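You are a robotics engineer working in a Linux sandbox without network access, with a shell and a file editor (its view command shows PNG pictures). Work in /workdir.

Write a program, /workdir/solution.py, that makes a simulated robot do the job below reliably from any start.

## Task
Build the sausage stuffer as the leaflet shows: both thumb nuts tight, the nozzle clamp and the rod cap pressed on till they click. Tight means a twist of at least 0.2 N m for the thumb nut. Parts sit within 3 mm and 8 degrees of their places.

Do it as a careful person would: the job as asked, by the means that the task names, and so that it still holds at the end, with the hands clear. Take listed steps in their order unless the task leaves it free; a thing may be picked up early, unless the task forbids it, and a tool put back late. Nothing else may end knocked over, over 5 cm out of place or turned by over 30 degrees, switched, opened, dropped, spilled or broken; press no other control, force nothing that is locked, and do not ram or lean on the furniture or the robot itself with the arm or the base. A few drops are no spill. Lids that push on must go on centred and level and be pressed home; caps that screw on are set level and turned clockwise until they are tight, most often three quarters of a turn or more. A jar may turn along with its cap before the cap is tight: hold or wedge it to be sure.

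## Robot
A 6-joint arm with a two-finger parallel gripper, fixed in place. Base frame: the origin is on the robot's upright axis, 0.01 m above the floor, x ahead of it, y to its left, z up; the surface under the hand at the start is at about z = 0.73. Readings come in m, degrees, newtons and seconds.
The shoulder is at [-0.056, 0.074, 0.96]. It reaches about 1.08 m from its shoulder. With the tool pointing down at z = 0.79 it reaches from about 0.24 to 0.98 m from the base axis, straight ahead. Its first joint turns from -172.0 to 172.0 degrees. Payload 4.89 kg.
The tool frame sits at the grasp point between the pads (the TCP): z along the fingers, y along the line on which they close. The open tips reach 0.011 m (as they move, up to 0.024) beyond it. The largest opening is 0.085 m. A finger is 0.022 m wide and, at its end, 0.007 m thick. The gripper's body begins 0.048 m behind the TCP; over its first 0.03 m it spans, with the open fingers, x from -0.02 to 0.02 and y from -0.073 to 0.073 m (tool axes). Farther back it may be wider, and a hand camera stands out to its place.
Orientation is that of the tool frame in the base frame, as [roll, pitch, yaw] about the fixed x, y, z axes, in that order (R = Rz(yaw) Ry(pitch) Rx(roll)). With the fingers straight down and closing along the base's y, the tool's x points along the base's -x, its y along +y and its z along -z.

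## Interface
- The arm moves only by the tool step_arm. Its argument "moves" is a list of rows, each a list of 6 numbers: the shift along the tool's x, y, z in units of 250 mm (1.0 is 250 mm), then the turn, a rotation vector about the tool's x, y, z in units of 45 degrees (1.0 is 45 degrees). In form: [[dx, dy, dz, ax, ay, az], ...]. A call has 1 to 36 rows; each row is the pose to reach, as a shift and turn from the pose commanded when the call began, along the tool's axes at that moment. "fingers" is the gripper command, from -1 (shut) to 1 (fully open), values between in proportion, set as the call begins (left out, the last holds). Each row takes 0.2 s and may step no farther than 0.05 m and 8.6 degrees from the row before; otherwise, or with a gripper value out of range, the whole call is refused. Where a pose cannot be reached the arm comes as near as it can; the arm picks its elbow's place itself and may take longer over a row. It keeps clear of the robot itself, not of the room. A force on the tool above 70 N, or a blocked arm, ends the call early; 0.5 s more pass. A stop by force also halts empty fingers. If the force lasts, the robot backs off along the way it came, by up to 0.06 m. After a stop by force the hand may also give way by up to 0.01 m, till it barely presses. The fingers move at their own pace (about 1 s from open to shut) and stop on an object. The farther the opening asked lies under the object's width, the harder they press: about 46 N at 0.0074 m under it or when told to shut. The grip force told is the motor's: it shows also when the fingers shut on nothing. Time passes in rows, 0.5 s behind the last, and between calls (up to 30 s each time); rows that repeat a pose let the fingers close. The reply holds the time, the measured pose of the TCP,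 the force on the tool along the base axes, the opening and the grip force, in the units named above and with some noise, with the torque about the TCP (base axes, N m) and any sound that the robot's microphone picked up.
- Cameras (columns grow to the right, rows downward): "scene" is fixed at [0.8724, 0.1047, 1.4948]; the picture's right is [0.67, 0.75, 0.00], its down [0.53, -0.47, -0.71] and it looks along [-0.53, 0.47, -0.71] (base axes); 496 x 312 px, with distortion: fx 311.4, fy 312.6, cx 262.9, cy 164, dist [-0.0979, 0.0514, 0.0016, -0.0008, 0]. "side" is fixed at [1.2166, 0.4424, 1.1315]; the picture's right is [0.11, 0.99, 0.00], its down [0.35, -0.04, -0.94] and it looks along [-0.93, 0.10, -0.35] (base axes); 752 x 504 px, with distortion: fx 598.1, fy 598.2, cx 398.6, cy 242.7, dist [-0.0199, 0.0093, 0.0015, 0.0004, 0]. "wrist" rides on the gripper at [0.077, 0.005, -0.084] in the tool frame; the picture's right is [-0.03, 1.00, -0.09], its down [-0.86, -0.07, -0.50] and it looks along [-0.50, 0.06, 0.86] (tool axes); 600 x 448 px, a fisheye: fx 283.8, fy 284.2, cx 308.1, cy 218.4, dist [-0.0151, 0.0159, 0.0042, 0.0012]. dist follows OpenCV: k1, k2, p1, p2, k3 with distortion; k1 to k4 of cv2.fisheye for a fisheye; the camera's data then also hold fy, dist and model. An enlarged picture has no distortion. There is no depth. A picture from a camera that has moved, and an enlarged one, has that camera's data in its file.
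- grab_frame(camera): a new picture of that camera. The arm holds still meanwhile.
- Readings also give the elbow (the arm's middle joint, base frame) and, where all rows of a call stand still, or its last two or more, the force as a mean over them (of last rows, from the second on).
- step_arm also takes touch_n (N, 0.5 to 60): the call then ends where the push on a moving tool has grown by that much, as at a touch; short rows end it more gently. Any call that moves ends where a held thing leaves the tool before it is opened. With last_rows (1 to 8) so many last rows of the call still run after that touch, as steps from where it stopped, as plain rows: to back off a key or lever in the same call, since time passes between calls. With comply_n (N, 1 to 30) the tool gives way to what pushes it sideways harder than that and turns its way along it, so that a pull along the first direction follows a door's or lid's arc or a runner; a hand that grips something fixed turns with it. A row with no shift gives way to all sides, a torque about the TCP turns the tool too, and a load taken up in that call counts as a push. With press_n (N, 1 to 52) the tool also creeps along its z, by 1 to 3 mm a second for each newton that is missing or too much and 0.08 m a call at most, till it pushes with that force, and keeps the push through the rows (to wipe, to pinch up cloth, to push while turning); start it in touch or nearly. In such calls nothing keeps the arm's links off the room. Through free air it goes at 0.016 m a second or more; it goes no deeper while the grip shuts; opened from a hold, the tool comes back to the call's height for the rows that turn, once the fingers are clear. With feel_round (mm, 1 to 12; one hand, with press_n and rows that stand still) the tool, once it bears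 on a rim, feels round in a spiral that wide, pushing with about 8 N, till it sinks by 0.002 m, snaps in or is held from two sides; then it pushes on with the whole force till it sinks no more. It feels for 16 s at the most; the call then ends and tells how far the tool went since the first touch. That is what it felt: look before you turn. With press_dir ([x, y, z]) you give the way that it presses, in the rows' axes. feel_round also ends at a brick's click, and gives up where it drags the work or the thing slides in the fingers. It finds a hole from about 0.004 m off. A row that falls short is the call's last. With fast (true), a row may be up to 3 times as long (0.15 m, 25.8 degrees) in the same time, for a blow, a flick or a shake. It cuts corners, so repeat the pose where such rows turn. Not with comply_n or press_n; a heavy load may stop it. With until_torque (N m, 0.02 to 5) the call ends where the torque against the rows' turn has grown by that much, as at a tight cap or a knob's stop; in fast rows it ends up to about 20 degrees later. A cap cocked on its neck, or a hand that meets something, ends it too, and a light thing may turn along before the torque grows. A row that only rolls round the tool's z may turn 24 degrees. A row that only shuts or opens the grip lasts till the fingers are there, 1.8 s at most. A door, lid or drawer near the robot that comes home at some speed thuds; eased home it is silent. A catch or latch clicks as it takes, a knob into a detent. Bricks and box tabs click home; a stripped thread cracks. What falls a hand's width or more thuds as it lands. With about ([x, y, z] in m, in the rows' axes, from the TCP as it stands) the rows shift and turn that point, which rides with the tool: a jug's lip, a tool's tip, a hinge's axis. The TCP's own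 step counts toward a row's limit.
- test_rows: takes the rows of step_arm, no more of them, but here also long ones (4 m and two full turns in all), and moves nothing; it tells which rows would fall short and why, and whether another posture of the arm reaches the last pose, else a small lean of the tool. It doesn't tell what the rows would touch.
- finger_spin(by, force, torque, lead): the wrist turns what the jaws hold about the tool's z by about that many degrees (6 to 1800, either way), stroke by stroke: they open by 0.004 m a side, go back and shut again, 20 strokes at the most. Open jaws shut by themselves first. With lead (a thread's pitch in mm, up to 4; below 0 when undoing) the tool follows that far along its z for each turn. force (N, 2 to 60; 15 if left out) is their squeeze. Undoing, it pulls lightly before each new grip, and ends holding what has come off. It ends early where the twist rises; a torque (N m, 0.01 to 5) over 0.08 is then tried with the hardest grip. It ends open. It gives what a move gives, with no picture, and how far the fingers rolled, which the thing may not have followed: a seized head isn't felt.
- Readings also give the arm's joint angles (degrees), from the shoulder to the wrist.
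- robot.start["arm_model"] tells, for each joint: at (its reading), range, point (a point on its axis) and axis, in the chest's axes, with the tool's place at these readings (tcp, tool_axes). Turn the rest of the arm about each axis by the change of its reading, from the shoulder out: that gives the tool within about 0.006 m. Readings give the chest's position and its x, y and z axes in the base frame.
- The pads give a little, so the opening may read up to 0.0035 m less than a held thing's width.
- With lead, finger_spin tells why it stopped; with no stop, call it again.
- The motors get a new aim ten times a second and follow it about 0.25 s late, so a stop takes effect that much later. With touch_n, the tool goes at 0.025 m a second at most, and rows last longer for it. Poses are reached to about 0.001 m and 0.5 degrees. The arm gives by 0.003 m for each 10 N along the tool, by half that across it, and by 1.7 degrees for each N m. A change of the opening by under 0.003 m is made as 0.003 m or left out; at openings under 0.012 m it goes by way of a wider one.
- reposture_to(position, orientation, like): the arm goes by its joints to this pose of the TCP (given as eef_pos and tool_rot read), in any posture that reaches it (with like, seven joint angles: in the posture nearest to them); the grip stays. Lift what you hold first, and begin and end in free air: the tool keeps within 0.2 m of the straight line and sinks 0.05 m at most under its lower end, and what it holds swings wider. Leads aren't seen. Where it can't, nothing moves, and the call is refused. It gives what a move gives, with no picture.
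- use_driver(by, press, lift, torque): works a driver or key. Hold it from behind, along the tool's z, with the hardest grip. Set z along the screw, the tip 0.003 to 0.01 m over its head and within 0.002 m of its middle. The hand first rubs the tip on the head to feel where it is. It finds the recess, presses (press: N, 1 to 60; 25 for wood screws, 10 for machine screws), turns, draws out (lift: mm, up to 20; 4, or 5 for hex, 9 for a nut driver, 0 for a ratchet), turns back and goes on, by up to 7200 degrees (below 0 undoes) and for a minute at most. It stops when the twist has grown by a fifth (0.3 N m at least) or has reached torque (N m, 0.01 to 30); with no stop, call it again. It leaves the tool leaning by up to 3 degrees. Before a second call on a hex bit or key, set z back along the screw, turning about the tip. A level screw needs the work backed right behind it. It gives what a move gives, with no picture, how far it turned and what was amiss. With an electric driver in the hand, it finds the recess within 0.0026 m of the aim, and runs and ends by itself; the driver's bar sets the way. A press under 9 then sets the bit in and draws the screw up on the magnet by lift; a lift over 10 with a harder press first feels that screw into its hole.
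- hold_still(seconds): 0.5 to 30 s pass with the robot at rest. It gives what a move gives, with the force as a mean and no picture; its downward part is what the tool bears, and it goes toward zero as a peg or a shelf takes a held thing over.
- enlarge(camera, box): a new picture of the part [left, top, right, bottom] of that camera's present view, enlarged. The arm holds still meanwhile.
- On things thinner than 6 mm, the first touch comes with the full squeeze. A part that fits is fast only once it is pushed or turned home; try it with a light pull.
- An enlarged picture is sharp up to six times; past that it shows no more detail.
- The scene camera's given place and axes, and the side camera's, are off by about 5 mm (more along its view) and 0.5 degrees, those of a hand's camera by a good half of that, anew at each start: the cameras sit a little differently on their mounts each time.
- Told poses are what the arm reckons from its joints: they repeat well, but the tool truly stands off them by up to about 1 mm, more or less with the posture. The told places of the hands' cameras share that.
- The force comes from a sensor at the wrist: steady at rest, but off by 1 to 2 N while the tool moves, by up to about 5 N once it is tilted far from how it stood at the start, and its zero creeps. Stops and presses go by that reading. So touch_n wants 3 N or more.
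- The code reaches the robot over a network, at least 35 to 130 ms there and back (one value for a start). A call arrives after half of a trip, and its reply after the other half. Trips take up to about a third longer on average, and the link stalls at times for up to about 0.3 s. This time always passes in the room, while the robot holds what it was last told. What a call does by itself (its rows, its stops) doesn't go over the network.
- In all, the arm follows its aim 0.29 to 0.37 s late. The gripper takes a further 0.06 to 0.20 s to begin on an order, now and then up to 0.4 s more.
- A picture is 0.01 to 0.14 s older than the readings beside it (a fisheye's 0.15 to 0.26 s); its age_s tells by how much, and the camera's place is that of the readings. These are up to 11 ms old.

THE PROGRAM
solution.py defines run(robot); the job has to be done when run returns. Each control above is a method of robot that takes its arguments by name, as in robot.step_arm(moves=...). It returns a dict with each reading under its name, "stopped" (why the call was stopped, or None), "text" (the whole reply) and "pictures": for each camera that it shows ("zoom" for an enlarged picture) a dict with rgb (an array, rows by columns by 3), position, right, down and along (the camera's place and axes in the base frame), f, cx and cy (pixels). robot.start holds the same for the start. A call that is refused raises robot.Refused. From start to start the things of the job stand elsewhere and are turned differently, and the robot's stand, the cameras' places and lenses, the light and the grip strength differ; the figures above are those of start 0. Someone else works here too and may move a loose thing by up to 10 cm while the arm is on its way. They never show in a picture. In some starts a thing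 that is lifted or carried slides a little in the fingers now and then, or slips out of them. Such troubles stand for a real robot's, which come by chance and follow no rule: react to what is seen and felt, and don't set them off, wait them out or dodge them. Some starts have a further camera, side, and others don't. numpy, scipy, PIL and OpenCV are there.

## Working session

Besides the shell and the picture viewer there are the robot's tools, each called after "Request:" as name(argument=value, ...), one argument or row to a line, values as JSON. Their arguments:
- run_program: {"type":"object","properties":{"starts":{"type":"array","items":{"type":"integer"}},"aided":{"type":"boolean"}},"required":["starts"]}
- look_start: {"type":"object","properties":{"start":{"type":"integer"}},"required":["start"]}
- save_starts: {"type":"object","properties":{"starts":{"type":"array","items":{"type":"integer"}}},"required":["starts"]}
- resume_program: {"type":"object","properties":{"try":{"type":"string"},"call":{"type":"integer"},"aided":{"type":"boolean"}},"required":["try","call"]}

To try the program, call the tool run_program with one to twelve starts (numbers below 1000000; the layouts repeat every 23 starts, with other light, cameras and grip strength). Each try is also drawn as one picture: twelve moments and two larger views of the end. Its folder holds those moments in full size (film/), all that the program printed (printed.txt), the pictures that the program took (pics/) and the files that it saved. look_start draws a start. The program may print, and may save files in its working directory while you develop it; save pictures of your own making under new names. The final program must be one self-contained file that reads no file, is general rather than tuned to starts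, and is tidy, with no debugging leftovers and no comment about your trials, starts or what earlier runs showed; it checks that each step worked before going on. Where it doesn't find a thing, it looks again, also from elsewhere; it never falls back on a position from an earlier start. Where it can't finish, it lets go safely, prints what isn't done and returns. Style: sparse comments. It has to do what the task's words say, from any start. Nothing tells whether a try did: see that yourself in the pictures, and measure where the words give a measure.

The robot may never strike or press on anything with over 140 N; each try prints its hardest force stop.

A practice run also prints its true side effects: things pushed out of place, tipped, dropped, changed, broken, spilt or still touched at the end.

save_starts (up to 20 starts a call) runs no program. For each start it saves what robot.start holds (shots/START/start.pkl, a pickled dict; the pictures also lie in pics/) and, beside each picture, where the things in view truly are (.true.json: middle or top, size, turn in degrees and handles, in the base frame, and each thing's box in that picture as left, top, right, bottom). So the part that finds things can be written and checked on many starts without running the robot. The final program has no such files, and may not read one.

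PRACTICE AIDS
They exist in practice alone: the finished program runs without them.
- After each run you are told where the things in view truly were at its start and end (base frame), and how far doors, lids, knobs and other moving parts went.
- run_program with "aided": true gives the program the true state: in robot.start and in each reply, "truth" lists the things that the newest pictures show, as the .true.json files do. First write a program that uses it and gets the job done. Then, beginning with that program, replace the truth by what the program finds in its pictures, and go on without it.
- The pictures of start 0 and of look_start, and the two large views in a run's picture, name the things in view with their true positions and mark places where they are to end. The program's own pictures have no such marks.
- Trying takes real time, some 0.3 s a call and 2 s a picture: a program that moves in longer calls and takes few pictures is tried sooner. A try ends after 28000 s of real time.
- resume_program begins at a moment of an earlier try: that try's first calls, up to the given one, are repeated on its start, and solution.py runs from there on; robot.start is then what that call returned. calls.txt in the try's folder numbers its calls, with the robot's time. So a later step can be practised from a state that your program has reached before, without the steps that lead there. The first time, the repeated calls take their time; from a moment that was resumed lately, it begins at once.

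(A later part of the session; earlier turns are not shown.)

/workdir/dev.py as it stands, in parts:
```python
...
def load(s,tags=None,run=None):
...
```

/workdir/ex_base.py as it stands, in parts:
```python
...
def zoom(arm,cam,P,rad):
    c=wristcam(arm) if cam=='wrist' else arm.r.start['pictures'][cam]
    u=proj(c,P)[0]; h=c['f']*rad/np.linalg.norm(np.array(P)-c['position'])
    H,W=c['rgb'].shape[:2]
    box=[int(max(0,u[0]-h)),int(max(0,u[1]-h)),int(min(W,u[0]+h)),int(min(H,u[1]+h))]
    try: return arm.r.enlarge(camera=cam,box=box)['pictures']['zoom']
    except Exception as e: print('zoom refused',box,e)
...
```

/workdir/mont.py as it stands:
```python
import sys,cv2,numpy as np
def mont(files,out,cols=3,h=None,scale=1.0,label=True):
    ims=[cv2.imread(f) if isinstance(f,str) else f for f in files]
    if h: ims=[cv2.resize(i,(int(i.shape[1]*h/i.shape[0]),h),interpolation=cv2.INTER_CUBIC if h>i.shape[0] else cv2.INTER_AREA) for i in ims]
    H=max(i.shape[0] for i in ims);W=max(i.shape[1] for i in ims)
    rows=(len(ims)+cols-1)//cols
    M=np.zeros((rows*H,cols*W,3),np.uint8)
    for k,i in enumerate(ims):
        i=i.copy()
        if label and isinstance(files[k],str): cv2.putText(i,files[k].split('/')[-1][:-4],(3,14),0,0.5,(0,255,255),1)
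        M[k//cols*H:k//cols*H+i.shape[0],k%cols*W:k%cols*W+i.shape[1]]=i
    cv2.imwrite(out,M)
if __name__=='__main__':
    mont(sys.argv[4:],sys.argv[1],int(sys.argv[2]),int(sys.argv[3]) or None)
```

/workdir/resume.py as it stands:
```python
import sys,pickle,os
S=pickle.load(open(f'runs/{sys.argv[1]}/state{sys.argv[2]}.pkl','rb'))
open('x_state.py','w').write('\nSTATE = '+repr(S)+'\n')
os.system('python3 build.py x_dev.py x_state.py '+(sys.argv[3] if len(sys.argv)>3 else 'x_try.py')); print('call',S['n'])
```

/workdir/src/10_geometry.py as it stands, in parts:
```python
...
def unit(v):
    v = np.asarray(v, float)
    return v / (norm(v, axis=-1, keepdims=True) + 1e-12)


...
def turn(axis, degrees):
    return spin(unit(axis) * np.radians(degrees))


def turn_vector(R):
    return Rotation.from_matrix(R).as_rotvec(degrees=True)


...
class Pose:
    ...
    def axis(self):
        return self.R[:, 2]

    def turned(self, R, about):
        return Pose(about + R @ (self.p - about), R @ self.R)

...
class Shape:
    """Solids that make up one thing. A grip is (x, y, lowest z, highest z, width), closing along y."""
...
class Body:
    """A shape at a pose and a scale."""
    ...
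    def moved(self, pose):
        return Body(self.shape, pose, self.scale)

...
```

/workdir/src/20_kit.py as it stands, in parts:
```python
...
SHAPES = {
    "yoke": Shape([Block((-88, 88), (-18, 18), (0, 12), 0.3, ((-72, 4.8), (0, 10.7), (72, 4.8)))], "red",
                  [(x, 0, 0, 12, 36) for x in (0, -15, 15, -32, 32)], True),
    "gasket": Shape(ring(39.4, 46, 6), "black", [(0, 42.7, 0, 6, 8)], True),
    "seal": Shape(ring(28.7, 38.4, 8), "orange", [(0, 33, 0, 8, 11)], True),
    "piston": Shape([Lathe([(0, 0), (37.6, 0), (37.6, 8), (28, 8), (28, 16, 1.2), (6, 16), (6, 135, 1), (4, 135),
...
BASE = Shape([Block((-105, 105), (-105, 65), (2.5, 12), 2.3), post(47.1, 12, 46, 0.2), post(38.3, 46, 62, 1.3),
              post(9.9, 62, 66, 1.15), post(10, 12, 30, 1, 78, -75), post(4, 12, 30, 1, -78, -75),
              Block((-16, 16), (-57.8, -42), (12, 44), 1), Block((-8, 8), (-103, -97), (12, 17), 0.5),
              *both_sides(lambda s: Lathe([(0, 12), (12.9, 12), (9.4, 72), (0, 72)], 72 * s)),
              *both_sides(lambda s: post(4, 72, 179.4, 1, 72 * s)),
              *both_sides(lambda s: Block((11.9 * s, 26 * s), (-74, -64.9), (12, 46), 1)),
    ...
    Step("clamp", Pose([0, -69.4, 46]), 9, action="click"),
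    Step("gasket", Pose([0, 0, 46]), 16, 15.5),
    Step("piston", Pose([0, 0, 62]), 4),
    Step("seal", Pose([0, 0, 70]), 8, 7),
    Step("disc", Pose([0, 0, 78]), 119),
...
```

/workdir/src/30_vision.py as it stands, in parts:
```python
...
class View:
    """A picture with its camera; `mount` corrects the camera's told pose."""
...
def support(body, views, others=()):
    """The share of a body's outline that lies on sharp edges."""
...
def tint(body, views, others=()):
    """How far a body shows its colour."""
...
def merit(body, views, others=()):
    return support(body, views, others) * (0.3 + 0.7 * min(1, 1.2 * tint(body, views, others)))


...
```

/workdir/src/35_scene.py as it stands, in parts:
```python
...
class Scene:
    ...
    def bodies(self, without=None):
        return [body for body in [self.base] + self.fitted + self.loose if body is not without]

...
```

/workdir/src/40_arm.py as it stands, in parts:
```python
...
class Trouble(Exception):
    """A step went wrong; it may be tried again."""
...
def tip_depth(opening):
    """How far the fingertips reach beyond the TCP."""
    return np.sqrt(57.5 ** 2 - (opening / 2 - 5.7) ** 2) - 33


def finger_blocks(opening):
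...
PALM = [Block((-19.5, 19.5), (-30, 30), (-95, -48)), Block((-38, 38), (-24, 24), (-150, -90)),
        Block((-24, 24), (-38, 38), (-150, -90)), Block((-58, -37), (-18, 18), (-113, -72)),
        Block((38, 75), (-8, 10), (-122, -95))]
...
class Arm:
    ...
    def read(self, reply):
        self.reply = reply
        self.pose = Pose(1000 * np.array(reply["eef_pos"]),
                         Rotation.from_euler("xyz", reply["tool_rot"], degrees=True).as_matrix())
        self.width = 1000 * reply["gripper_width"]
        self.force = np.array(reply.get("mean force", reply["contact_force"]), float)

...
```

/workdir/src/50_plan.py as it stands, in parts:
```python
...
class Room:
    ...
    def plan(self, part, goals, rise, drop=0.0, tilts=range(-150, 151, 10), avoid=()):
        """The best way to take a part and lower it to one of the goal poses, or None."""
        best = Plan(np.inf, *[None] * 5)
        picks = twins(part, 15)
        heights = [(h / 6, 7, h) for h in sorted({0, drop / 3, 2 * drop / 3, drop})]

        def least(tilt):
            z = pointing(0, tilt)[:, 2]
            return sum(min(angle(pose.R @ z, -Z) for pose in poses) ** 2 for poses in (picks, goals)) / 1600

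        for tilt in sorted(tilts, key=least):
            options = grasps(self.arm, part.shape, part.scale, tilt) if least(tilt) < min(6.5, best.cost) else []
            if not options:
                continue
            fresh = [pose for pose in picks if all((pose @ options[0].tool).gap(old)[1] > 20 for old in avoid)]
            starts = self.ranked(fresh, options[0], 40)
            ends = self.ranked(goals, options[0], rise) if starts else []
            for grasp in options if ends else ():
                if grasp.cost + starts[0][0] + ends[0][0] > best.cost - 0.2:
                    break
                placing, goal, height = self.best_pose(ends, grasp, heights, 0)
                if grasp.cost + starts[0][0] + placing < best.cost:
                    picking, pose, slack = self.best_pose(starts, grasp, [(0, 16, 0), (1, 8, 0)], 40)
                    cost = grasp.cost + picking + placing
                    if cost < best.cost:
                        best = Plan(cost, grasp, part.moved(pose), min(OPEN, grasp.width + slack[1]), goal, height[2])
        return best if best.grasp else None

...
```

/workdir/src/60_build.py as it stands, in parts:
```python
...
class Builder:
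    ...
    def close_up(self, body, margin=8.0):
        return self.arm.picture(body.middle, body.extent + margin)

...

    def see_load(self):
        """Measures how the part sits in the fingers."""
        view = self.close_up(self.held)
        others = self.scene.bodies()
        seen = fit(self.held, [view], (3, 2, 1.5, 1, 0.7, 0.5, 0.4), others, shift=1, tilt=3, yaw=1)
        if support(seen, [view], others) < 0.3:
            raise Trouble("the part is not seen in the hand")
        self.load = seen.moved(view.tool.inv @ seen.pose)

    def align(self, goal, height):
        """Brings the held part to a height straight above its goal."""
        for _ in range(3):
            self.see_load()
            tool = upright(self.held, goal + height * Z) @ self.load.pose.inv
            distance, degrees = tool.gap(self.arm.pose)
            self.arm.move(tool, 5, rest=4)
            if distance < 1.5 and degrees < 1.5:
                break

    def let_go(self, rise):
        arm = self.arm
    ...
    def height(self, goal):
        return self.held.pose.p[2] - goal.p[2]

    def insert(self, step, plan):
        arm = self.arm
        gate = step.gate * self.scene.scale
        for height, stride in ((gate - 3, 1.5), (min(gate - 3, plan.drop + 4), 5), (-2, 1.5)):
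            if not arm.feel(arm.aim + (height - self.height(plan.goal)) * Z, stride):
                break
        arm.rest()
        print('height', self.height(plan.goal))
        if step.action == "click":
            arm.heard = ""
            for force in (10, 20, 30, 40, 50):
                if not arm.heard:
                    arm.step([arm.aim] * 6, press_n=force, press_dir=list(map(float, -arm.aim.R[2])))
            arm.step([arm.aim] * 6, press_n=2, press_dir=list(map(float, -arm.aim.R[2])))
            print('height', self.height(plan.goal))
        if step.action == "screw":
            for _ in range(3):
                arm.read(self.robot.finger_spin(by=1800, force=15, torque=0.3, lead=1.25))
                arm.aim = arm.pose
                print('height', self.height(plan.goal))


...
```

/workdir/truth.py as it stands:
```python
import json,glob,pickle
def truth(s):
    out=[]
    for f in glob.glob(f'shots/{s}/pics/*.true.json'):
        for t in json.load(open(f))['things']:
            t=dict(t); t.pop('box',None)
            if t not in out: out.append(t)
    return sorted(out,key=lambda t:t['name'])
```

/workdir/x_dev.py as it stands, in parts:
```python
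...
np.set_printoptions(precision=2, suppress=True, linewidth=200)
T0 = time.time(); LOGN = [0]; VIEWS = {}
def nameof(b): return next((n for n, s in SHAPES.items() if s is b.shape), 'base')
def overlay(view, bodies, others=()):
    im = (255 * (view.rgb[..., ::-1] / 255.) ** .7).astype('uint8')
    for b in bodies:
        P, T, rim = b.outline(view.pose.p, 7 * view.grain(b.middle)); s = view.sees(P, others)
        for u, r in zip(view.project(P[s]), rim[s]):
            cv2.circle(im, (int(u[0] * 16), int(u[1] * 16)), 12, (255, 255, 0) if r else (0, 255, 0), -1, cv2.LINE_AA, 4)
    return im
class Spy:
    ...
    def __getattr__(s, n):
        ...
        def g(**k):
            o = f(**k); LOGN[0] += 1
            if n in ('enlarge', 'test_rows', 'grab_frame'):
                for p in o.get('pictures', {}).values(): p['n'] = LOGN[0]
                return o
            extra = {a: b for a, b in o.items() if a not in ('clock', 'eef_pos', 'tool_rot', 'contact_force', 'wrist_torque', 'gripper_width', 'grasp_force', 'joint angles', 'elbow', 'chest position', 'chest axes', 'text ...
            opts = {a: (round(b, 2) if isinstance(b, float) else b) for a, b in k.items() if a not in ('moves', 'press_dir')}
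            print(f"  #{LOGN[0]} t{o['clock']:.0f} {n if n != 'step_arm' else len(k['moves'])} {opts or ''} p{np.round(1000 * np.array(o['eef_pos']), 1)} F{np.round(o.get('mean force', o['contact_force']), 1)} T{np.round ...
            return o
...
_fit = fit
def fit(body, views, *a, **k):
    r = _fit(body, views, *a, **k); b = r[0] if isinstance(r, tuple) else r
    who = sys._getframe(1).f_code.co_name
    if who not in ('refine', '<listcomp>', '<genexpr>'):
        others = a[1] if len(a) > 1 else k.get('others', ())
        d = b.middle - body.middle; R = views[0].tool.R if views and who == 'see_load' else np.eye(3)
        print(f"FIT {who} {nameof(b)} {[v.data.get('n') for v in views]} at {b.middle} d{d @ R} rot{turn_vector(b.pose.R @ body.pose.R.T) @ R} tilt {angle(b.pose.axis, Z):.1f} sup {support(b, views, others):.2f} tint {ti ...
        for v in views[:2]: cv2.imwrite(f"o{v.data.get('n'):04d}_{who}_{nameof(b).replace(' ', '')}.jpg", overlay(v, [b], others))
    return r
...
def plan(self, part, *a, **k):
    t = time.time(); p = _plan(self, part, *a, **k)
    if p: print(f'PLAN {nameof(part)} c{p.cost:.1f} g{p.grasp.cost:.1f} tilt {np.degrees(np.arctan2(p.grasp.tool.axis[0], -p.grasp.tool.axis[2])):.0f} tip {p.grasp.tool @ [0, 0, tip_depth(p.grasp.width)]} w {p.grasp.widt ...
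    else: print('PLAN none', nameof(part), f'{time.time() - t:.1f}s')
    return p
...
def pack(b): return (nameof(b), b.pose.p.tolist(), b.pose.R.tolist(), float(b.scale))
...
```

```bash
cd /workdir; cat >> dev.py <<'EOF'
import json,os
def nameof(b): return next((n for n, s in SHAPES.items() if s is b.shape), 'base')
def unpack(t): return Body(SHAPES.get(t[0], BASE), Pose(t[1], np.array(t[2])), t[3])
def pic(path,mount=None,white=150.):
    d=json.load(open(path[:-4]+'.json')); d['rgb']=cv2.imread(path)[...,::-1].copy(); return View(d,mount,white)
def fits(run):
    """logged fits of a run: dict(n, who, body, result, others, views())"""
    pics=sorted(glob.glob(f'runs/{run}/pics/*zoom.png'),key=lambda f:int(os.path.basename(f).split('_')[0])); out=[]
    with open(f'runs/{run}/fits.pkl','rb') as f:
        while True:
            try: e=pickle.load(f)
            except EOFError: break
            def views(e=e):
                vs=[]
                for m in e['meta']:
                    v=pic(pics[m['k']],Pose(*m['mount']),m['white']); v.tool=Pose(*m['tool']); v.screens=[Body(Shape(finger_blocks(m['w'])+PALM[:1]),v.tool)]; vs.append(v)
                return vs
            out.append(dict(n=e['n'],who=e['who'],body=unpack(e['body']),result=unpack(e['result']),others=[unpack(t) for t in e['others']],views=views))
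    return out
EOF
python3 - <<'EOF'
p='x_dev.py'; s=open(p).read()
s=s.replace("for p in o.get('pictures', {}).values(): p['n'] = LOGN[0]","for p in o.get('pictures', {}).values(): p['n'] = LOGN[0]; p['k'] = PICN[0]; PICN[0] += n == 'enlarge'")
s=s.replace("VIEWS = {}","PICN = [0]")
s=s.replace("        for v in views[:2]: cv2","""        with open('fits.pkl', 'ab') as f: pickle.dump(dict(n=LOGN[0], who=who, body=pack(body), result=pack(b), others=[pack(o) for o in others], meta=[dict(k=v.data['k'], mount=((v.told.inv @ v.pose).p, (v.told.inv @ v.pose).R), white=v.white, tool=(v.tool.p, v.tool.R), w=2 * v.screens[0].shape.solids[1].lo[1]) for v in views]), f)
        for v in views[:2]: cv2""")
open(p,'w').write(s)
EOF
cat > /tmp/a.py <<'EOF'
import sys; sys.path.insert(0,'/workdir')
from dev import *
S=pickle.load(open('runs/013_start0/state4.pkl','rb')); mount=Pose(S['mount'][0],np.array(S['mount'][1])); base=unpack(S['base'])
st=pickle.load(open('shots/0/start.pkl','rb'))
class R: start=st
arm=Arm(R); ims=[]
for f,name,mid,w,side in (('166','gasket',[373.4,650.65,813.3],6,1),('214','seal',[374,650.6,964.9],8.8,-1)):
    v=pic(f'runs/013_start0/pics/{f}_zoom.png',mount,np.array(S['white'])); v.tool=v.told@arm.bracket.inv; v.screens=[Body(Shape(finger_blocks(w)+PALM[:1]),v.tool)]
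    b=Body(SHAPES[name],Pose(),base.scale); b+=mid-b.middle
    tip=v.tool@[0,0,22]; out=unit(v.tool.R[:,1]*np.sign((b.middle-tip)@v.tool.R[:,1])); piv=b.middle-out*b.shape.grips[0][1]*b.scale
    res=[]
    for d in (0,3,6,9,12,15,18):
        c=b.moved(b.pose.turned(turn(np.cross(Z,out),d),piv)); t=time.time()
        r=fit(c,[v],(3,2,1.5,1,.7,.5,.4),shift=1,tilt=3); m=merit(r,[v]); res.append((m,r))
        print(name,d,round(support(r,[v]),2),round(tint(r,[v]),2),(r.middle-b.middle)@np.array([out,np.cross(Z,out),Z]).T,np.degrees(r.pose.axis@np.array([out,np.cross(Z,out)]).T),round(time.time()-t,2))
    ims.append(overlay(v,[max(res,key=lambda x:x[0])[1]],1))
cv2.imwrite('v/a.png',np.hstack(ims))
EOF
python3 /tmp/a.py
```

```text
gasket 0 0.32 0.39 [-0.2   0.21 -0.36] [-0.55 -0.39] 0.05
gasket 3 0.3 0.46 [-0.36  1.05 -2.74] [2.67 0.09] 0.04
gasket 6 0.31 0.73 [-0.39 -0.45 -4.46] [5.49 0.16] 0.04
gasket 9 0.72 0.97 [-0.9  -1.67 -7.01] [10.41 -0.25] 0.04
gasket 12 0.59 0.97 [-1.13 -1.89 -7.37] [10.79  0.49] 0.04
gasket 15 0.3 0.69 [-1.52 -1.46 -9.97] [14.93  0.02] 0.04
gasket 18 0.26 0.56 [ -2.23  -0.13 -11.73] [16.83  0.83] 0.04
seal 0 0.31 0.67 [ 0.39 -1.02 -0.63] [ 3.05 -6.03] 0.03
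seal 3 0.45 0.8 [ 0.3  -1.84 -2.87] [ 4.76 -6.39] 0.03
seal 6 0.46 0.83 [ 0.24 -1.77 -3.43] [ 5.61 -6.9 ] 0.04
seal 9 0.86 0.9 [ 0.23 -1.71 -3.78] [6.16 3.82] 0.03
seal 12 0.62 0.86 [ 0.03 -1.33 -6.  ] [4.88 1.12] 0.04
seal 15 0.42 0.86 [-0.65 -0.84 -9.52] [10.56 -6.57] 0.04
seal 18 0.35 0.76 [ -1.22  -0.73 -10.59] [16.13 -4.81] 0.04
```

View /workdir/v/a.png

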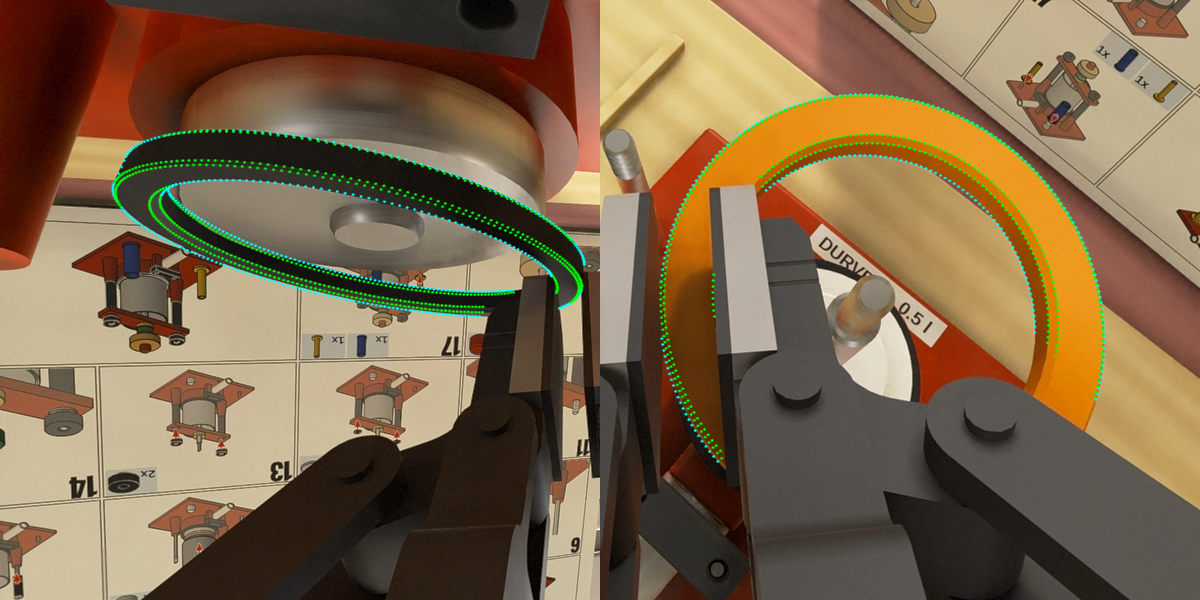

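```bash
cd /workdir
python3 - <<'EOF'
import re
p='src/20_kit.py'; s=open(p).read()
s=s.replace('16, 15.5)','16, 19.5)').replace('Pose([0, 0, 70]), 8, 7)','Pose([0, 0, 70]), 8, 11)')
open(p,'w').write(s)
p='src/50_plan.py'; s=open(p).read()
s=s.replace("heights = [(h / 6, 7, h) for h in sorted({0, drop / 3, 2 * drop / 3, drop})]","heights = [(0, 7, drop)]")
open(p,'w').write(s)
p='src/60_build.py'; s=open(p).read()
s=re.sub(r'    def see_load\(.*?\n    def align','''    def see_load(self):
        """Measures how the part sits in the fingers."""
        arm, held = self.arm, self.held
        view, others = self.close_up(held, 10), self.scene.bodies()
        pads, y = arm.pose @ [0, 0, tip_depth(arm.width) - 6], arm.pose.R[:, 1]
        droops = (0, 4, -4, 8, -8, 12, -12) if held.shape.grips[0][1] else (0,)
        best = (0, None)
        for slide, roll, droop in product((0, 4, 8, 13), (0, 7, -7, 15, -15), droops):
            guess = held.moved(held.pose.turned(turn(y, roll) @ turn(np.cross(y, Z), droop), pads)) + -slide * Z
            seen = _fit(guess, [view], (3, 2, 1.5, 1, 1, 0.7, 0.5, 0.4), others, shift=1, tilt=3, yaw=1)
            best = max(best, (merit(seen, [view], others), seen), key=lambda pair: pair[0])
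            if best[0] > 0.6 and droop == droops[-1]:
                break
        seen = fit(best[1], [view], (0.4,), others, shift=1, tilt=3, yaw=1)
        print('   moved', (seen.middle - held.middle) @ arm.pose.R, turn_vector(seen.pose.R @ held.pose.R.T) @ arm.pose.R, slide, roll)
        if best[0] < 0.3:
            raise Trouble("the part is not seen in the hand")
        self.load = seen.moved(view.tool.inv @ seen.pose)

    def align''',s,flags=re.S)
s=s.replace("(min(gate - 3, plan.drop + 4), 5), (-2, 1.5)):\n            if not arm.feel","(min(gate - 3, plan.drop + 4), 5), (-3, 1.5)):\n            if height < self.height(plan.goal) - 1 and not arm.feel")
open(p,'w').write(s)
p='x_dev.py'; s=open(p).read()
s=s.replace("{extra or ''}\")","{re.sub('the force on the tool changed by as much.*?got', 'TOUCH', str(extra)) if extra else ''}\")")
open(p,'w').write(s)
EOF
grep -o "'stopped.*" runs/013_start0/log.txt | head -1; python3 resume.py 010_start0 2
```

```text
'stopped': "stopped in row 4: the force on the tool changed by as much as was asked; the commanded pose now lies on the row's line, as far along as the tool got", 'stopped in row 4': "the force on the tool changed by as much as was asked; the commanded pose now lies on the row's line, as far along as the tool got"}
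call 125
```

Request:
resume_program(
  try="010_start0",
  call=125,
)

```text
start 0: the program ran to its end; ended at 697 s after 195 calls; force stops 0; side effects: none; picture: runs/014_start0/film.png
truly, at the start (base frame, m): barrel gasket middle [0.197, 0.692, 0.749], turned 5.0 degrees; stuffer piston middle [0.521, 0.718, 0.816], turned 50.0 degrees; piston seal middle [0.64, 0.73, 0.75], turned 5.0 degrees; piston disc middle [0.048, 0.563, 0.747], turned -92.0 degrees; steel barrel middle [0.085, 0.701, 0.784], turned -52.0 degrees; spacer sleeve middle [0.63, 0.523, 0.774], turned 62.0 degrees; spacer sleeve middle [0.341, 0.436, 0.766], turned -27.0 degrees; stuffer yoke middle [0.579, 0.632, 0.752], turned 178.0 degrees; guide bush middle [0.691, 0.529, 0.749], turned 176.0 degrees; steel washer middle [0.514, 0.508, 0.748], turned 5.0 degrees; steel washer middle [0.565, 0.514, 0.748], turned -168.0 degrees; rubber buffer middle [0.267, 0.458, 0.745], turned 6.0 degrees; palm grip middle [0.206, 0.53, 0.747], turned 137.0 degrees; white nozzle middle [0.092, 0.508, 0.777], turned 75.0 degrees; yellow nozzle middle [0.16, 0.426, 0.768], turned -14.0 degrees; blue nozzle middle [0.064, 0.445, 0.777], turned -3.0 degrees
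truly, at the end (base frame, m): barrel gasket middle [0.374, 0.651, 0.785], turned -11.0 degrees; stuffer piston middle [0.374, 0.651, 0.875], turned 56.0 degrees; piston seal middle [0.373, 0.651, 0.809], turned 6.0 degrees; piston disc middle [0.373, 0.652, 0.821], turned -42.0 degrees; steel barrel middle [0.374, 0.65, 0.833], turned -105.0 degrees; spacer sleeve middle [0.442, 0.657, 0.843], turned 82.0 degrees; spacer sleeve middle [0.305, 0.645, 0.843], turned -36.0 degrees; stuffer yoke middle [0.374, 0.651, 0.884], turned -175.0 degrees; guide bush middle [0.566, 0.6, 0.749], turned 146.0 degrees; steel washer middle [0.514, 0.508, 0.748], turned 5.0 degrees; steel washer middle [0.565, 0.514, 0.748], turned -168.0 degrees; rubber buffer middle [0.267, 0.458, 0.745], turned 6.0 degrees; palm grip middle [0.206, 0.53, 0.747], turned 137.0 degrees; white nozzle middle [0.379, 0.558, 0.765], turned -178.0 degrees; yellow nozzle middle [0.16, 0.426, 0.768], turned -14.0 degrees; blue nozzle middle [0.064, 0.445, 0.777], turned -3.0 degrees
```

```bash
cd /workdir; grep -v '^  #' runs/014_start0/log.txt | grep -v 'FIT see_load' | cut -c1-170; grep -E 'stopped|heard' runs/014_start0/log.txt | cut -c1-150; tail -22 runs/014_start0/log.txt | head -12 | cut -c1-170
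```

```text
STEP 2 gasket real 12
PLAN gasket c4.3 g3.9 tilt 0 tip [  0.   -40.44  -0.57] w 7.6 op 16 drop 18.5 1.8s
FIT inspect gasket [130, 132] at [197.39 691.77 749.94] d[-0.29  0.15  1.09] rot[ 2.4  -0.37  0.06] tilt 0.3 sup 0.78 tint 0.99
PLAN gasket c4.3 g3.9 tilt 0 tip [  0.   -40.44  -0.57] w 7.6 op 16 drop 18.5 1.9s
   moved [-3.53 -1.5  12.34] [  9.63 -12.52   0.74] 13 -15
   moved [-3.98 -1.22  2.48] [-0.33  2.21  1.76] 13 -15
   moved [-0.53 -0.07 -1.84] [1.83 2.14 0.72] 13 -15
height 10.023648303307596
FIT fit_part gasket [150] at [373.44 650.56 786.21] d[ 0.05 -0.08 -0.12] rot[ 0.65 -1.06  0.01] tilt 1.3 sup 0.63 tint 0.96
STEP 3 piston real 172
PLAN piston c2.1 g2.1 tilt 0 tip [ 0.    0.   97.62] w 11.4 op 16 drop 0.0 0.5s
FIT inspect piston [153, 155] at [520.79 717.75 817.03] d[-0.38 -0.13  0.35] rot[-0.04 -0.06 -0.04] tilt 0.1 sup 0.68 tint 0.88
PLAN piston c2.1 g2.1 tilt 0 tip [ 0.    0.   97.62] w 11.4 op 16 drop 0.0 0.5s
   moved [ 0.58  0.94 -0.39] [ 0.01 -0.25 -0.  ] 0 0
   moved [-0.06 -0.33  0.31] [0.05 0.07 0.  ] 0 0
height 0.9098933256693726
FIT fit_part piston [171] at [373.59 650.48 876.48] d[ 0.23 -0.18  0.64] rot[ 0.21 -0.22  0.  ] tilt 0.3 sup 0.70 tint 0.75
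STEP 4 seal real 216
PLAN seal c13.2 g6.5 tilt -50 tip [ -7.86 -31.26   9.46] w 10.4 op 16 drop 10.4 4.6s
FIT inspect seal [175, 177] at [640.75 729.81 751.22] d[ 0.09 -0.1   0.19] rot[-0.39 -0.19  1.53] tilt 0.2 sup 0.70 tint 0.99
PLAN seal c13.3 g6.5 tilt -50 tip [ -7.86 -31.26   9.46] w 10.4 op 16 drop 10.4 4.7s
   moved [-0.79  0.52 -0.61] [0.86 0.36 1.03] 0 0
   moved [-0.47 -0.25  0.08] [0.05 0.06 0.06] 0 0
   moved [-0.19  0.08 -0.17] [ 0.03 -0.26  0.03] 0 0
height 6.366610782115117
FIT fit_part seal [198] at [374.16 650.63 810.07] d[ 0.78 -0.02  0.06] rot[-1.04  1.38 -0.06] tilt 1.7 sup 0.81 tint 0.94
STEP 5 disc real 344
PLAN disc c6.9 g3.4 tilt 40 tip [ 6.93  0.   11.61] w 24.6 op 16 drop 0.0 5.0s
FIT inspect disc [202, 204] at [ 48.2  562.94 748.12] d[-0.18 -0.46  0.94] rot[ 0.1  -0.57 -0.38] tilt 0.3 sup 0.70 tint 0.86
PLAN disc c7.1 g3.4 tilt 40 tip [ 6.93  0.   11.61] w 24.6 op 16 drop 0.0 4.9s
   moved [ 0.32  0.01 -0.1 ] [ 0.04  0.01 -0.03] 13 -15
   moved [-0.2  -0.57  0.17] [ 0.05 -0.06 -0.04] 13 -15
height -0.3431882393372234
FIT fit_part disc [223] at [373.16 651.36 822.46] d[-0.21  0.71  0.13] rot[ 0.06 -0.06 -0.  ] tilt 0.1 sup 0.83 tint 0.92
STEP 6 barrel real 478
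PLAN barrel c7.3 g3.4 tilt 50 tip [  8.55 -38.83  85.87] w 4.5 op 16 drop 0.0 4.9s
FIT inspect barrel [226, 228] at [ 85.08 700.74 784.77] d[-0.18  0.05 -0.16] rot[-0.13 -0.12 -0.14] tilt 0.1 sup 0.73 tint 0.89
PLAN barrel c7.3 g3.4 tilt 50 tip [  8.55 -38.83  85.87] w 4.5 op 16 drop 0.0 4.8s
   moved [ 1.46  0.38 -0.94] [-0.27  1.06  0.31] 0 0
   moved [-0.1  -0.24  0.19] [ 0.02 -0.04 -0.02] 0 0
height -0.5746221306893631
STEP 7 sleeve real 578
PLAN sleeve c4.2 g2.1 tilt 0 tip [ 0.   0.  40.5] w 18.0 op 16 drop 0.0 5.4s
FIT inspect sleeve [249, 251] at [630.   522.47 775.72] d[-0.2   0.01  0.3 ] rot[-0.11  0.11 -0.02] tilt 0.0 sup 0.83 tint 0.99
PLAN sleeve c4.2 g2.1 tilt 0 tip [ 0.   0.  40.5] w 18.0 op 16 drop 0.0 5.7s
   moved [-0.28  0.34  0.26] [ 0.18  0.09 -0.  ] 0 0
height 0.42917233386049247
FIT fit_part sleeve [266] at [441.85 656.48 844.23] d[0.51 0.28 0.7 ] rot[ 0.06 -0.02  0.  ] tilt 0.1 sup 0.78 tint 0.97
STEP 8 sleeve real 675
PLAN sleeve c4.2 g2.1 tilt 0 tip [ 0.   0.  40.5] w 18.0 op 16 drop 0.0 5.2s
FIT inspect sleeve [269, 271] at [341.09 435.69 767.14] d[-0.17 -0.27  0.23] rot[-0.04  0.05  0.  ] tilt 0.0 sup 0.87 tint 0.99
PLAN sleeve c4.2 g2.1 tilt 0 tip [ 0.   0.  40.5] w 18.0 op 16 drop 0.0 5.1s
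   moved [-0.19  0.21  0.66] [ 0.21  0.18 -0.  ] 0 0
height 82.3780591163927
FIT fit_part sleeve [285] at [304.7  644.73 843.79] d[-0.7  -0.39  0.32] rot[-0.02 -0.04  0.  ] tilt 0.1 sup 0.80 tint 0.94
STEP 9 yoke real 728
PLAN yoke c5.0 g3.9 tilt -20 tip [11.08  0.    2.72] w 34.1 op 16 drop 1.9 2.4s
FIT inspect yoke [288, 290] at [579.5  632.25 753.11] d[-0.17  0.14  0.43] rot[-0.45  0.02  0.03] tilt 0.2 sup 0.83 tint 0.88
PLAN yoke c5.0 g3.9 tilt -20 tip [11.08  0.    2.72] w 34.1 op 16 drop 1.9 2.2s
   moved [-0.2   0.49  0.49] [-0.25  0.13 -0.12] 0 0
   moved [-0.09 -0.19  0.25] [-0.05  0.06 -0.04] 0 0
height 0.08085042829043232
FIT fit_part yoke [309] at [373.97 651.05 884.84] d[0.62 0.39 0.  ] rot[ 0.03 -0.01 -0.02] tilt 0.0 sup 0.90 tint 0.95
STEP 10 bush real 816
PLAN bush c3.9 g3.7 tilt 0 tip [ 0.    0.   13.64] w 30.3 op 16 drop 0.0 2.2s
FIT inspect bush [312, 314] at [690.79 528.79 749.7 ] d[-0.22  0.08  0.11] rot[-0.05  0.19  0.19] tilt 0.2 sup 0.73 tint 0.97
PLAN bush c3.9 g3.7 tilt 0 tip [ 0.    0.   13.64] w 30.3 op 16 drop 0.0 2.2s
Traceback (most recent call last):
  File "solution.py", line 1445, in run
    B.fit_part(step)
    ~~~~~~~~~~^^^^^^
  File "solution.py", line 1333, in fit_part
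    self.travel((plan.goal + rise * Z) @ self.load.pose.inv, rest=5)
    ~~~~~~~~~~~^^^^^^^^^^^^^^^^^^^^^^^^^^^^^^^^^^^^^^^^^^^^^^^^^^^^^
  File "solution.py", line 1154, in travel
    self.arm.go(Room(self.arm, self.scene).route(goal, self.load), rest)
    ~~~~~~~~~~~^^^^^^^^^^^^^^^^^^^^^^^^^^^^^^^^^^^^^^^^^^^^^^^^^^^^^^^^^
  File "solution.py", line 902, in go
    raise Trouble("the arm was stopped on its way")
<run_path>.Trouble: the arm was stopped on its way

  #146 t287 11 {'touch_n': 6.0} p[374.5 606.6 822.1] F[0.6 0.3 0.4] T[0.01 0.07 0.02] w7.2 g46 {'stopped': "stopped in row 6: TOUCH", 'stopped in row 
  #167 t327 3 {'touch_n': 6.0} p[373.9 650.4 921. ] F[-0.8  0.2 -0.1] T[ 0.04 -0.16 -0.01] w11.2 g32 {'stopped': "stopped in row 3: TOUCH", 'stopped i
  #194 t390 7 {'touch_n': 6.0} p[352.4 623.8 836.6] F[ 1.  -0.4  0.9] T[0.07 0.14 0.09] w9.2 g40 {'stopped': "stopped in row 4: TOUCH", 'stopped in ro
  #243 t514 6 {'touch_n': 6.0} p[397.4 618.6 890.7] F[ 0.3 -0.3 -1.4] T[-0.02 -0.12  0.06] w4.0 g43 {'stopped': "stopped in row 6: TOUCH", 'stopped in
  #262 t568 5 {'touch_n': 6.0} p[441.9 656.  873.6] F[ 0.3 -0.2 -0.4] T[0.07 0.04 0.03] w18.0 g32 {'stopped': "stopped in row 5: TOUCH", 'stopped in r
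  #281 t615 19 {'touch_n': 6.0} p[306.  645.  955.6] F[ 0.2 -0.6 -1.1] T[0.09 0.04 0.01] w17.6 g42 {'stopped': "stopped in row 6: TOUCH", 'stopped in 
  #305 t664 7 {'touch_n': 6.0} p[392.9 652.5 904. ] F[ 1.  -0.7  0.1] T[ 0.15  0.18 -0.03] w34.0 g46 {'stopped': "stopped in row 7: TOUCH", 'stopped i
  #320 t697 24  p[ 498.1  622.5 1023.8] F[-0.3 -0.7 -0.7] T[ 0.1  -0.02  0.01] w22.0 g0 {'stopped': 'stopped in row 13: the held thing left the tool; 
    raise Trouble("the arm was stopped on its way")
<run_path>.Trouble: the arm was stopped on its way
FIT inspect bush [312, 314] at [690.79 528.79 749.7 ] d[-0.22  0.08  0.11] rot[-0.05  0.19  0.19] tilt 0.2 sup 0.73 tint 0.97
PLAN bush c3.9 g3.7 tilt 0 tip [ 0.    0.   13.64] w 30.3 op 16 drop 0.0 2.2s
  #315 t686 1 {'fingers': 0.09} p[718.4 480.8 837.7] F[-0.2  0.1 -1. ] T[-0.02 -0.02  0.01] w46.4 g0 
  #316 t689 11  p[690.9 528.8 790. ] F[-0.1 -0.4 -1.1] T[ 0.09 -0.02  0.01] w46.4 g0 
  #317 t690 3 {'touch_n': 6.0} p[690.5 528.7 777.2] F[ 0.  -0.6 -1.2] T[0.1  0.02 0.02] w46.4 g0 
  #318 t692 3 {'fingers': -0.48} p[690.5 528.8 777.3] F[ 0.  -0.7 -1.1] T[0.11 0.03 0.02] w30.4 g44 
  #319 t694 3  p[690.5 528.7 802.3] F[ 0.3 -0.8 -1. ] T[ 0.11  0.06 -0.01] w30.4 g45 
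  #320 t697 24  p[ 498.1  622.5 1023.8] F[-0.3 -0.7 -0.7] T[ 0.1  -0.02  0.01] w22.0 g0 {'stopped': 'stopped in row 13: the held thing left the tool; the commanded pose i
Traceback (most recent call last):
  File "solution.py", line 1445, in run
    B.fit_part(step)
    ~~~~~~~~~~^^^^^^
```

```bash
cd /workdir; grep '#320' runs/014_start0/log.txt | cut -c80-; sed -n '/#13[3-9]/p;/#14[0-9]/p;/see_load gasket/p;/see_load disc/p;/#27[7-9]/p;/#28[0-4]/p' runs/014_start0/log.txt | cut -c1-150;  R=runs/014_start0; ls $R/film; python3 mont.py v/a.png 3 400 $R/o01[34]*see_load_gasket* $R/o02*see_load_disc* $R/o02*see_load_barrel*
```

```text
w22.0 g0 {'stopped': 'stopped in row 13: the held thing left the tool; the commanded pose is now the measured one', 'heard': 'thud', 'stopped in row 13': 'the held thing left the tool; the commanded pose is now the measured one'}
  #133 t233 1 {'fingers': -0.45} p[223.8 600.4 833.6] F[-0.3 -0.4 -0.2] T[ 0.07 -0.04  0.  ] w23.6 g0 
  #134 t236 11  p[207.8 652.3 785. ] F[ 0.2  0.1 -0.6] T[-0.02  0.03  0.  ] w23.6 g0 
  #135 t238 3 {'touch_n': 6.0} p[208.3 652.8 771.3] F[-0.3 -0.3 -0.3] T[ 0.05 -0.04  0.02] w23.6 g0 
  #136 t240 3 {'fingers': -1.0} p[208.3 652.8 771.2] F[-0.2 -0.3 -0.3] T[ 0.07 -0.03  0.02] w7.2 g46 
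  #137 t241 3  p[208.4 652.6 795.7] F[-0.2 -0.6 -0.7] T[ 0.07 -0.03  0.  ] w7.2 g46 
  #138 t246 20  p[377.1 610.4 834.6] F[ 0.4 -0.2 -1. ] T[0.09 0.05 0.02] w7.2 g46 
FIT see_load gasket [139] at [377.37 649.39 800.86] d[ 0.04 -0.02 -0.15] rot[0.14 0.09 0.  ] tilt 15.9 sup 0.48 tint 0.95
  #140 t258 6  p[379.5 606.6 839.2] F[-0.4 -0.2 -0.2] T[ 0.04 -0.02 -0.01] w7.2 g46 
FIT see_load gasket [141] at [376.2  650.25 809.65] d[-0.01 -0.02  0.03] rot[-0.2   0.27  0.01] tilt 2.5 sup 0.44 tint 0.97
  #142 t270 6  p[375.7 606.8 842.1] F[ 0.1 -0.4 -1.1] T[ 0.09  0.06 -0.01] w7.2 g46 
FIT see_load gasket [143] at [374.07 650.14 814.63] d[ 0.06 -0.04 -0.24] rot[0.2  0.   0.03] tilt 3.0 sup 0.52 tint 0.97
  #144 t282 5  p[374.3 606.6 838.7] F[ 0.4 -0.2 -0.1] T[0.03 0.07 0.01] w7.2 g45 
  #145 t285 10 {'touch_n': 6.0} p[374.1 606.5 824.4] F[ 0.2 -0.5 -0.1] T[0.06 0.04 0.  ] w7.2 g47 
  #146 t287 11 {'touch_n': 6.0} p[374.5 606.6 822.1] F[0.6 0.3 0.4] T[0.01 0.07 0.02] w7.2 g46 {'stopped': "stopped in row 6: TOUCH", 'stopped in row 
  #147 t288 4  p[374.4 606.6 822.1] F[0.6 0.1 0.3] T[0.02 0.08 0.02] w7.2 g46 
  #148 t290 3 {'fingers': -0.64} p[374.5 606.6 822.1] F[ 0.6  0.  -0.1] T[-0.01  0.08  0.02] w14.8 g0 
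  #149 t292 7  p[374.4 606.5 861.5] F[-0.2 -0.3 -0.3] T[ 0.03 -0.04 -0.03] w14.8 g0 
FIT see_load disc [211] at [373.08 650.79 969.15] d[ 0.01  0.   -0.01] rot[-0.  0.  0.] tilt 0.0 sup 0.80 tint 0.33
FIT see_load disc [215] at [373.69 651.76 940.46] d[-0.01 -0.01  0.01] rot[-0.   -0.01  0.  ] tilt 0.0 sup 0.79 tint 0.43
  #277 t609 20  p[306.3 645.4 982.4] F[ 0.4 -0.7 -1.4] T[0.12 0.07 0.03] w17.6 g42 
  #279 t611 5  p[305.8 644.4 982.3] F[ 0.2 -0.7 -1.4] T[0.12 0.02 0.01] w17.6 g42 
  #280 t613 7 {'touch_n': 6.0} p[305.6 644.7 972.2] F[ 0.3 -0.3 -1.4] T[0.06 0.05 0.01] w17.6 g42 
  #281 t615 19 {'touch_n': 6.0} p[306.  645.  955.6] F[ 0.2 -0.6 -1.1] T[0.09 0.04 0.01] w17.6 g42 {'stopped': "stopped in row 6: TOUCH", 'stopped in 
  #282 t617 4  p[305.9 645.  955.6] F[ 0.1 -0.6 -1.1] T[0.12 0.04 0.01] w17.6 g41 
  #283 t618 3 {'fingers': -0.4} p[305.9 645.  955.6] F[ 0.1 -0.6 -1. ] T[0.07 0.02 0.01] w25.6 g0 
  #284 t621 10  p[ 305.9  645.1 1065. ] F[-0.1 -0.7 -0.9] T[0.08 0.01 0.01] w25.6 g0 
00_208s.png
01_233s.png
02_270s.png
03_303s.png
04_339s.png
05_382s.png
06_404s.png
07_451s.png
08_508s.png
09_566s.png
10_631s.png
11_697s.png
```

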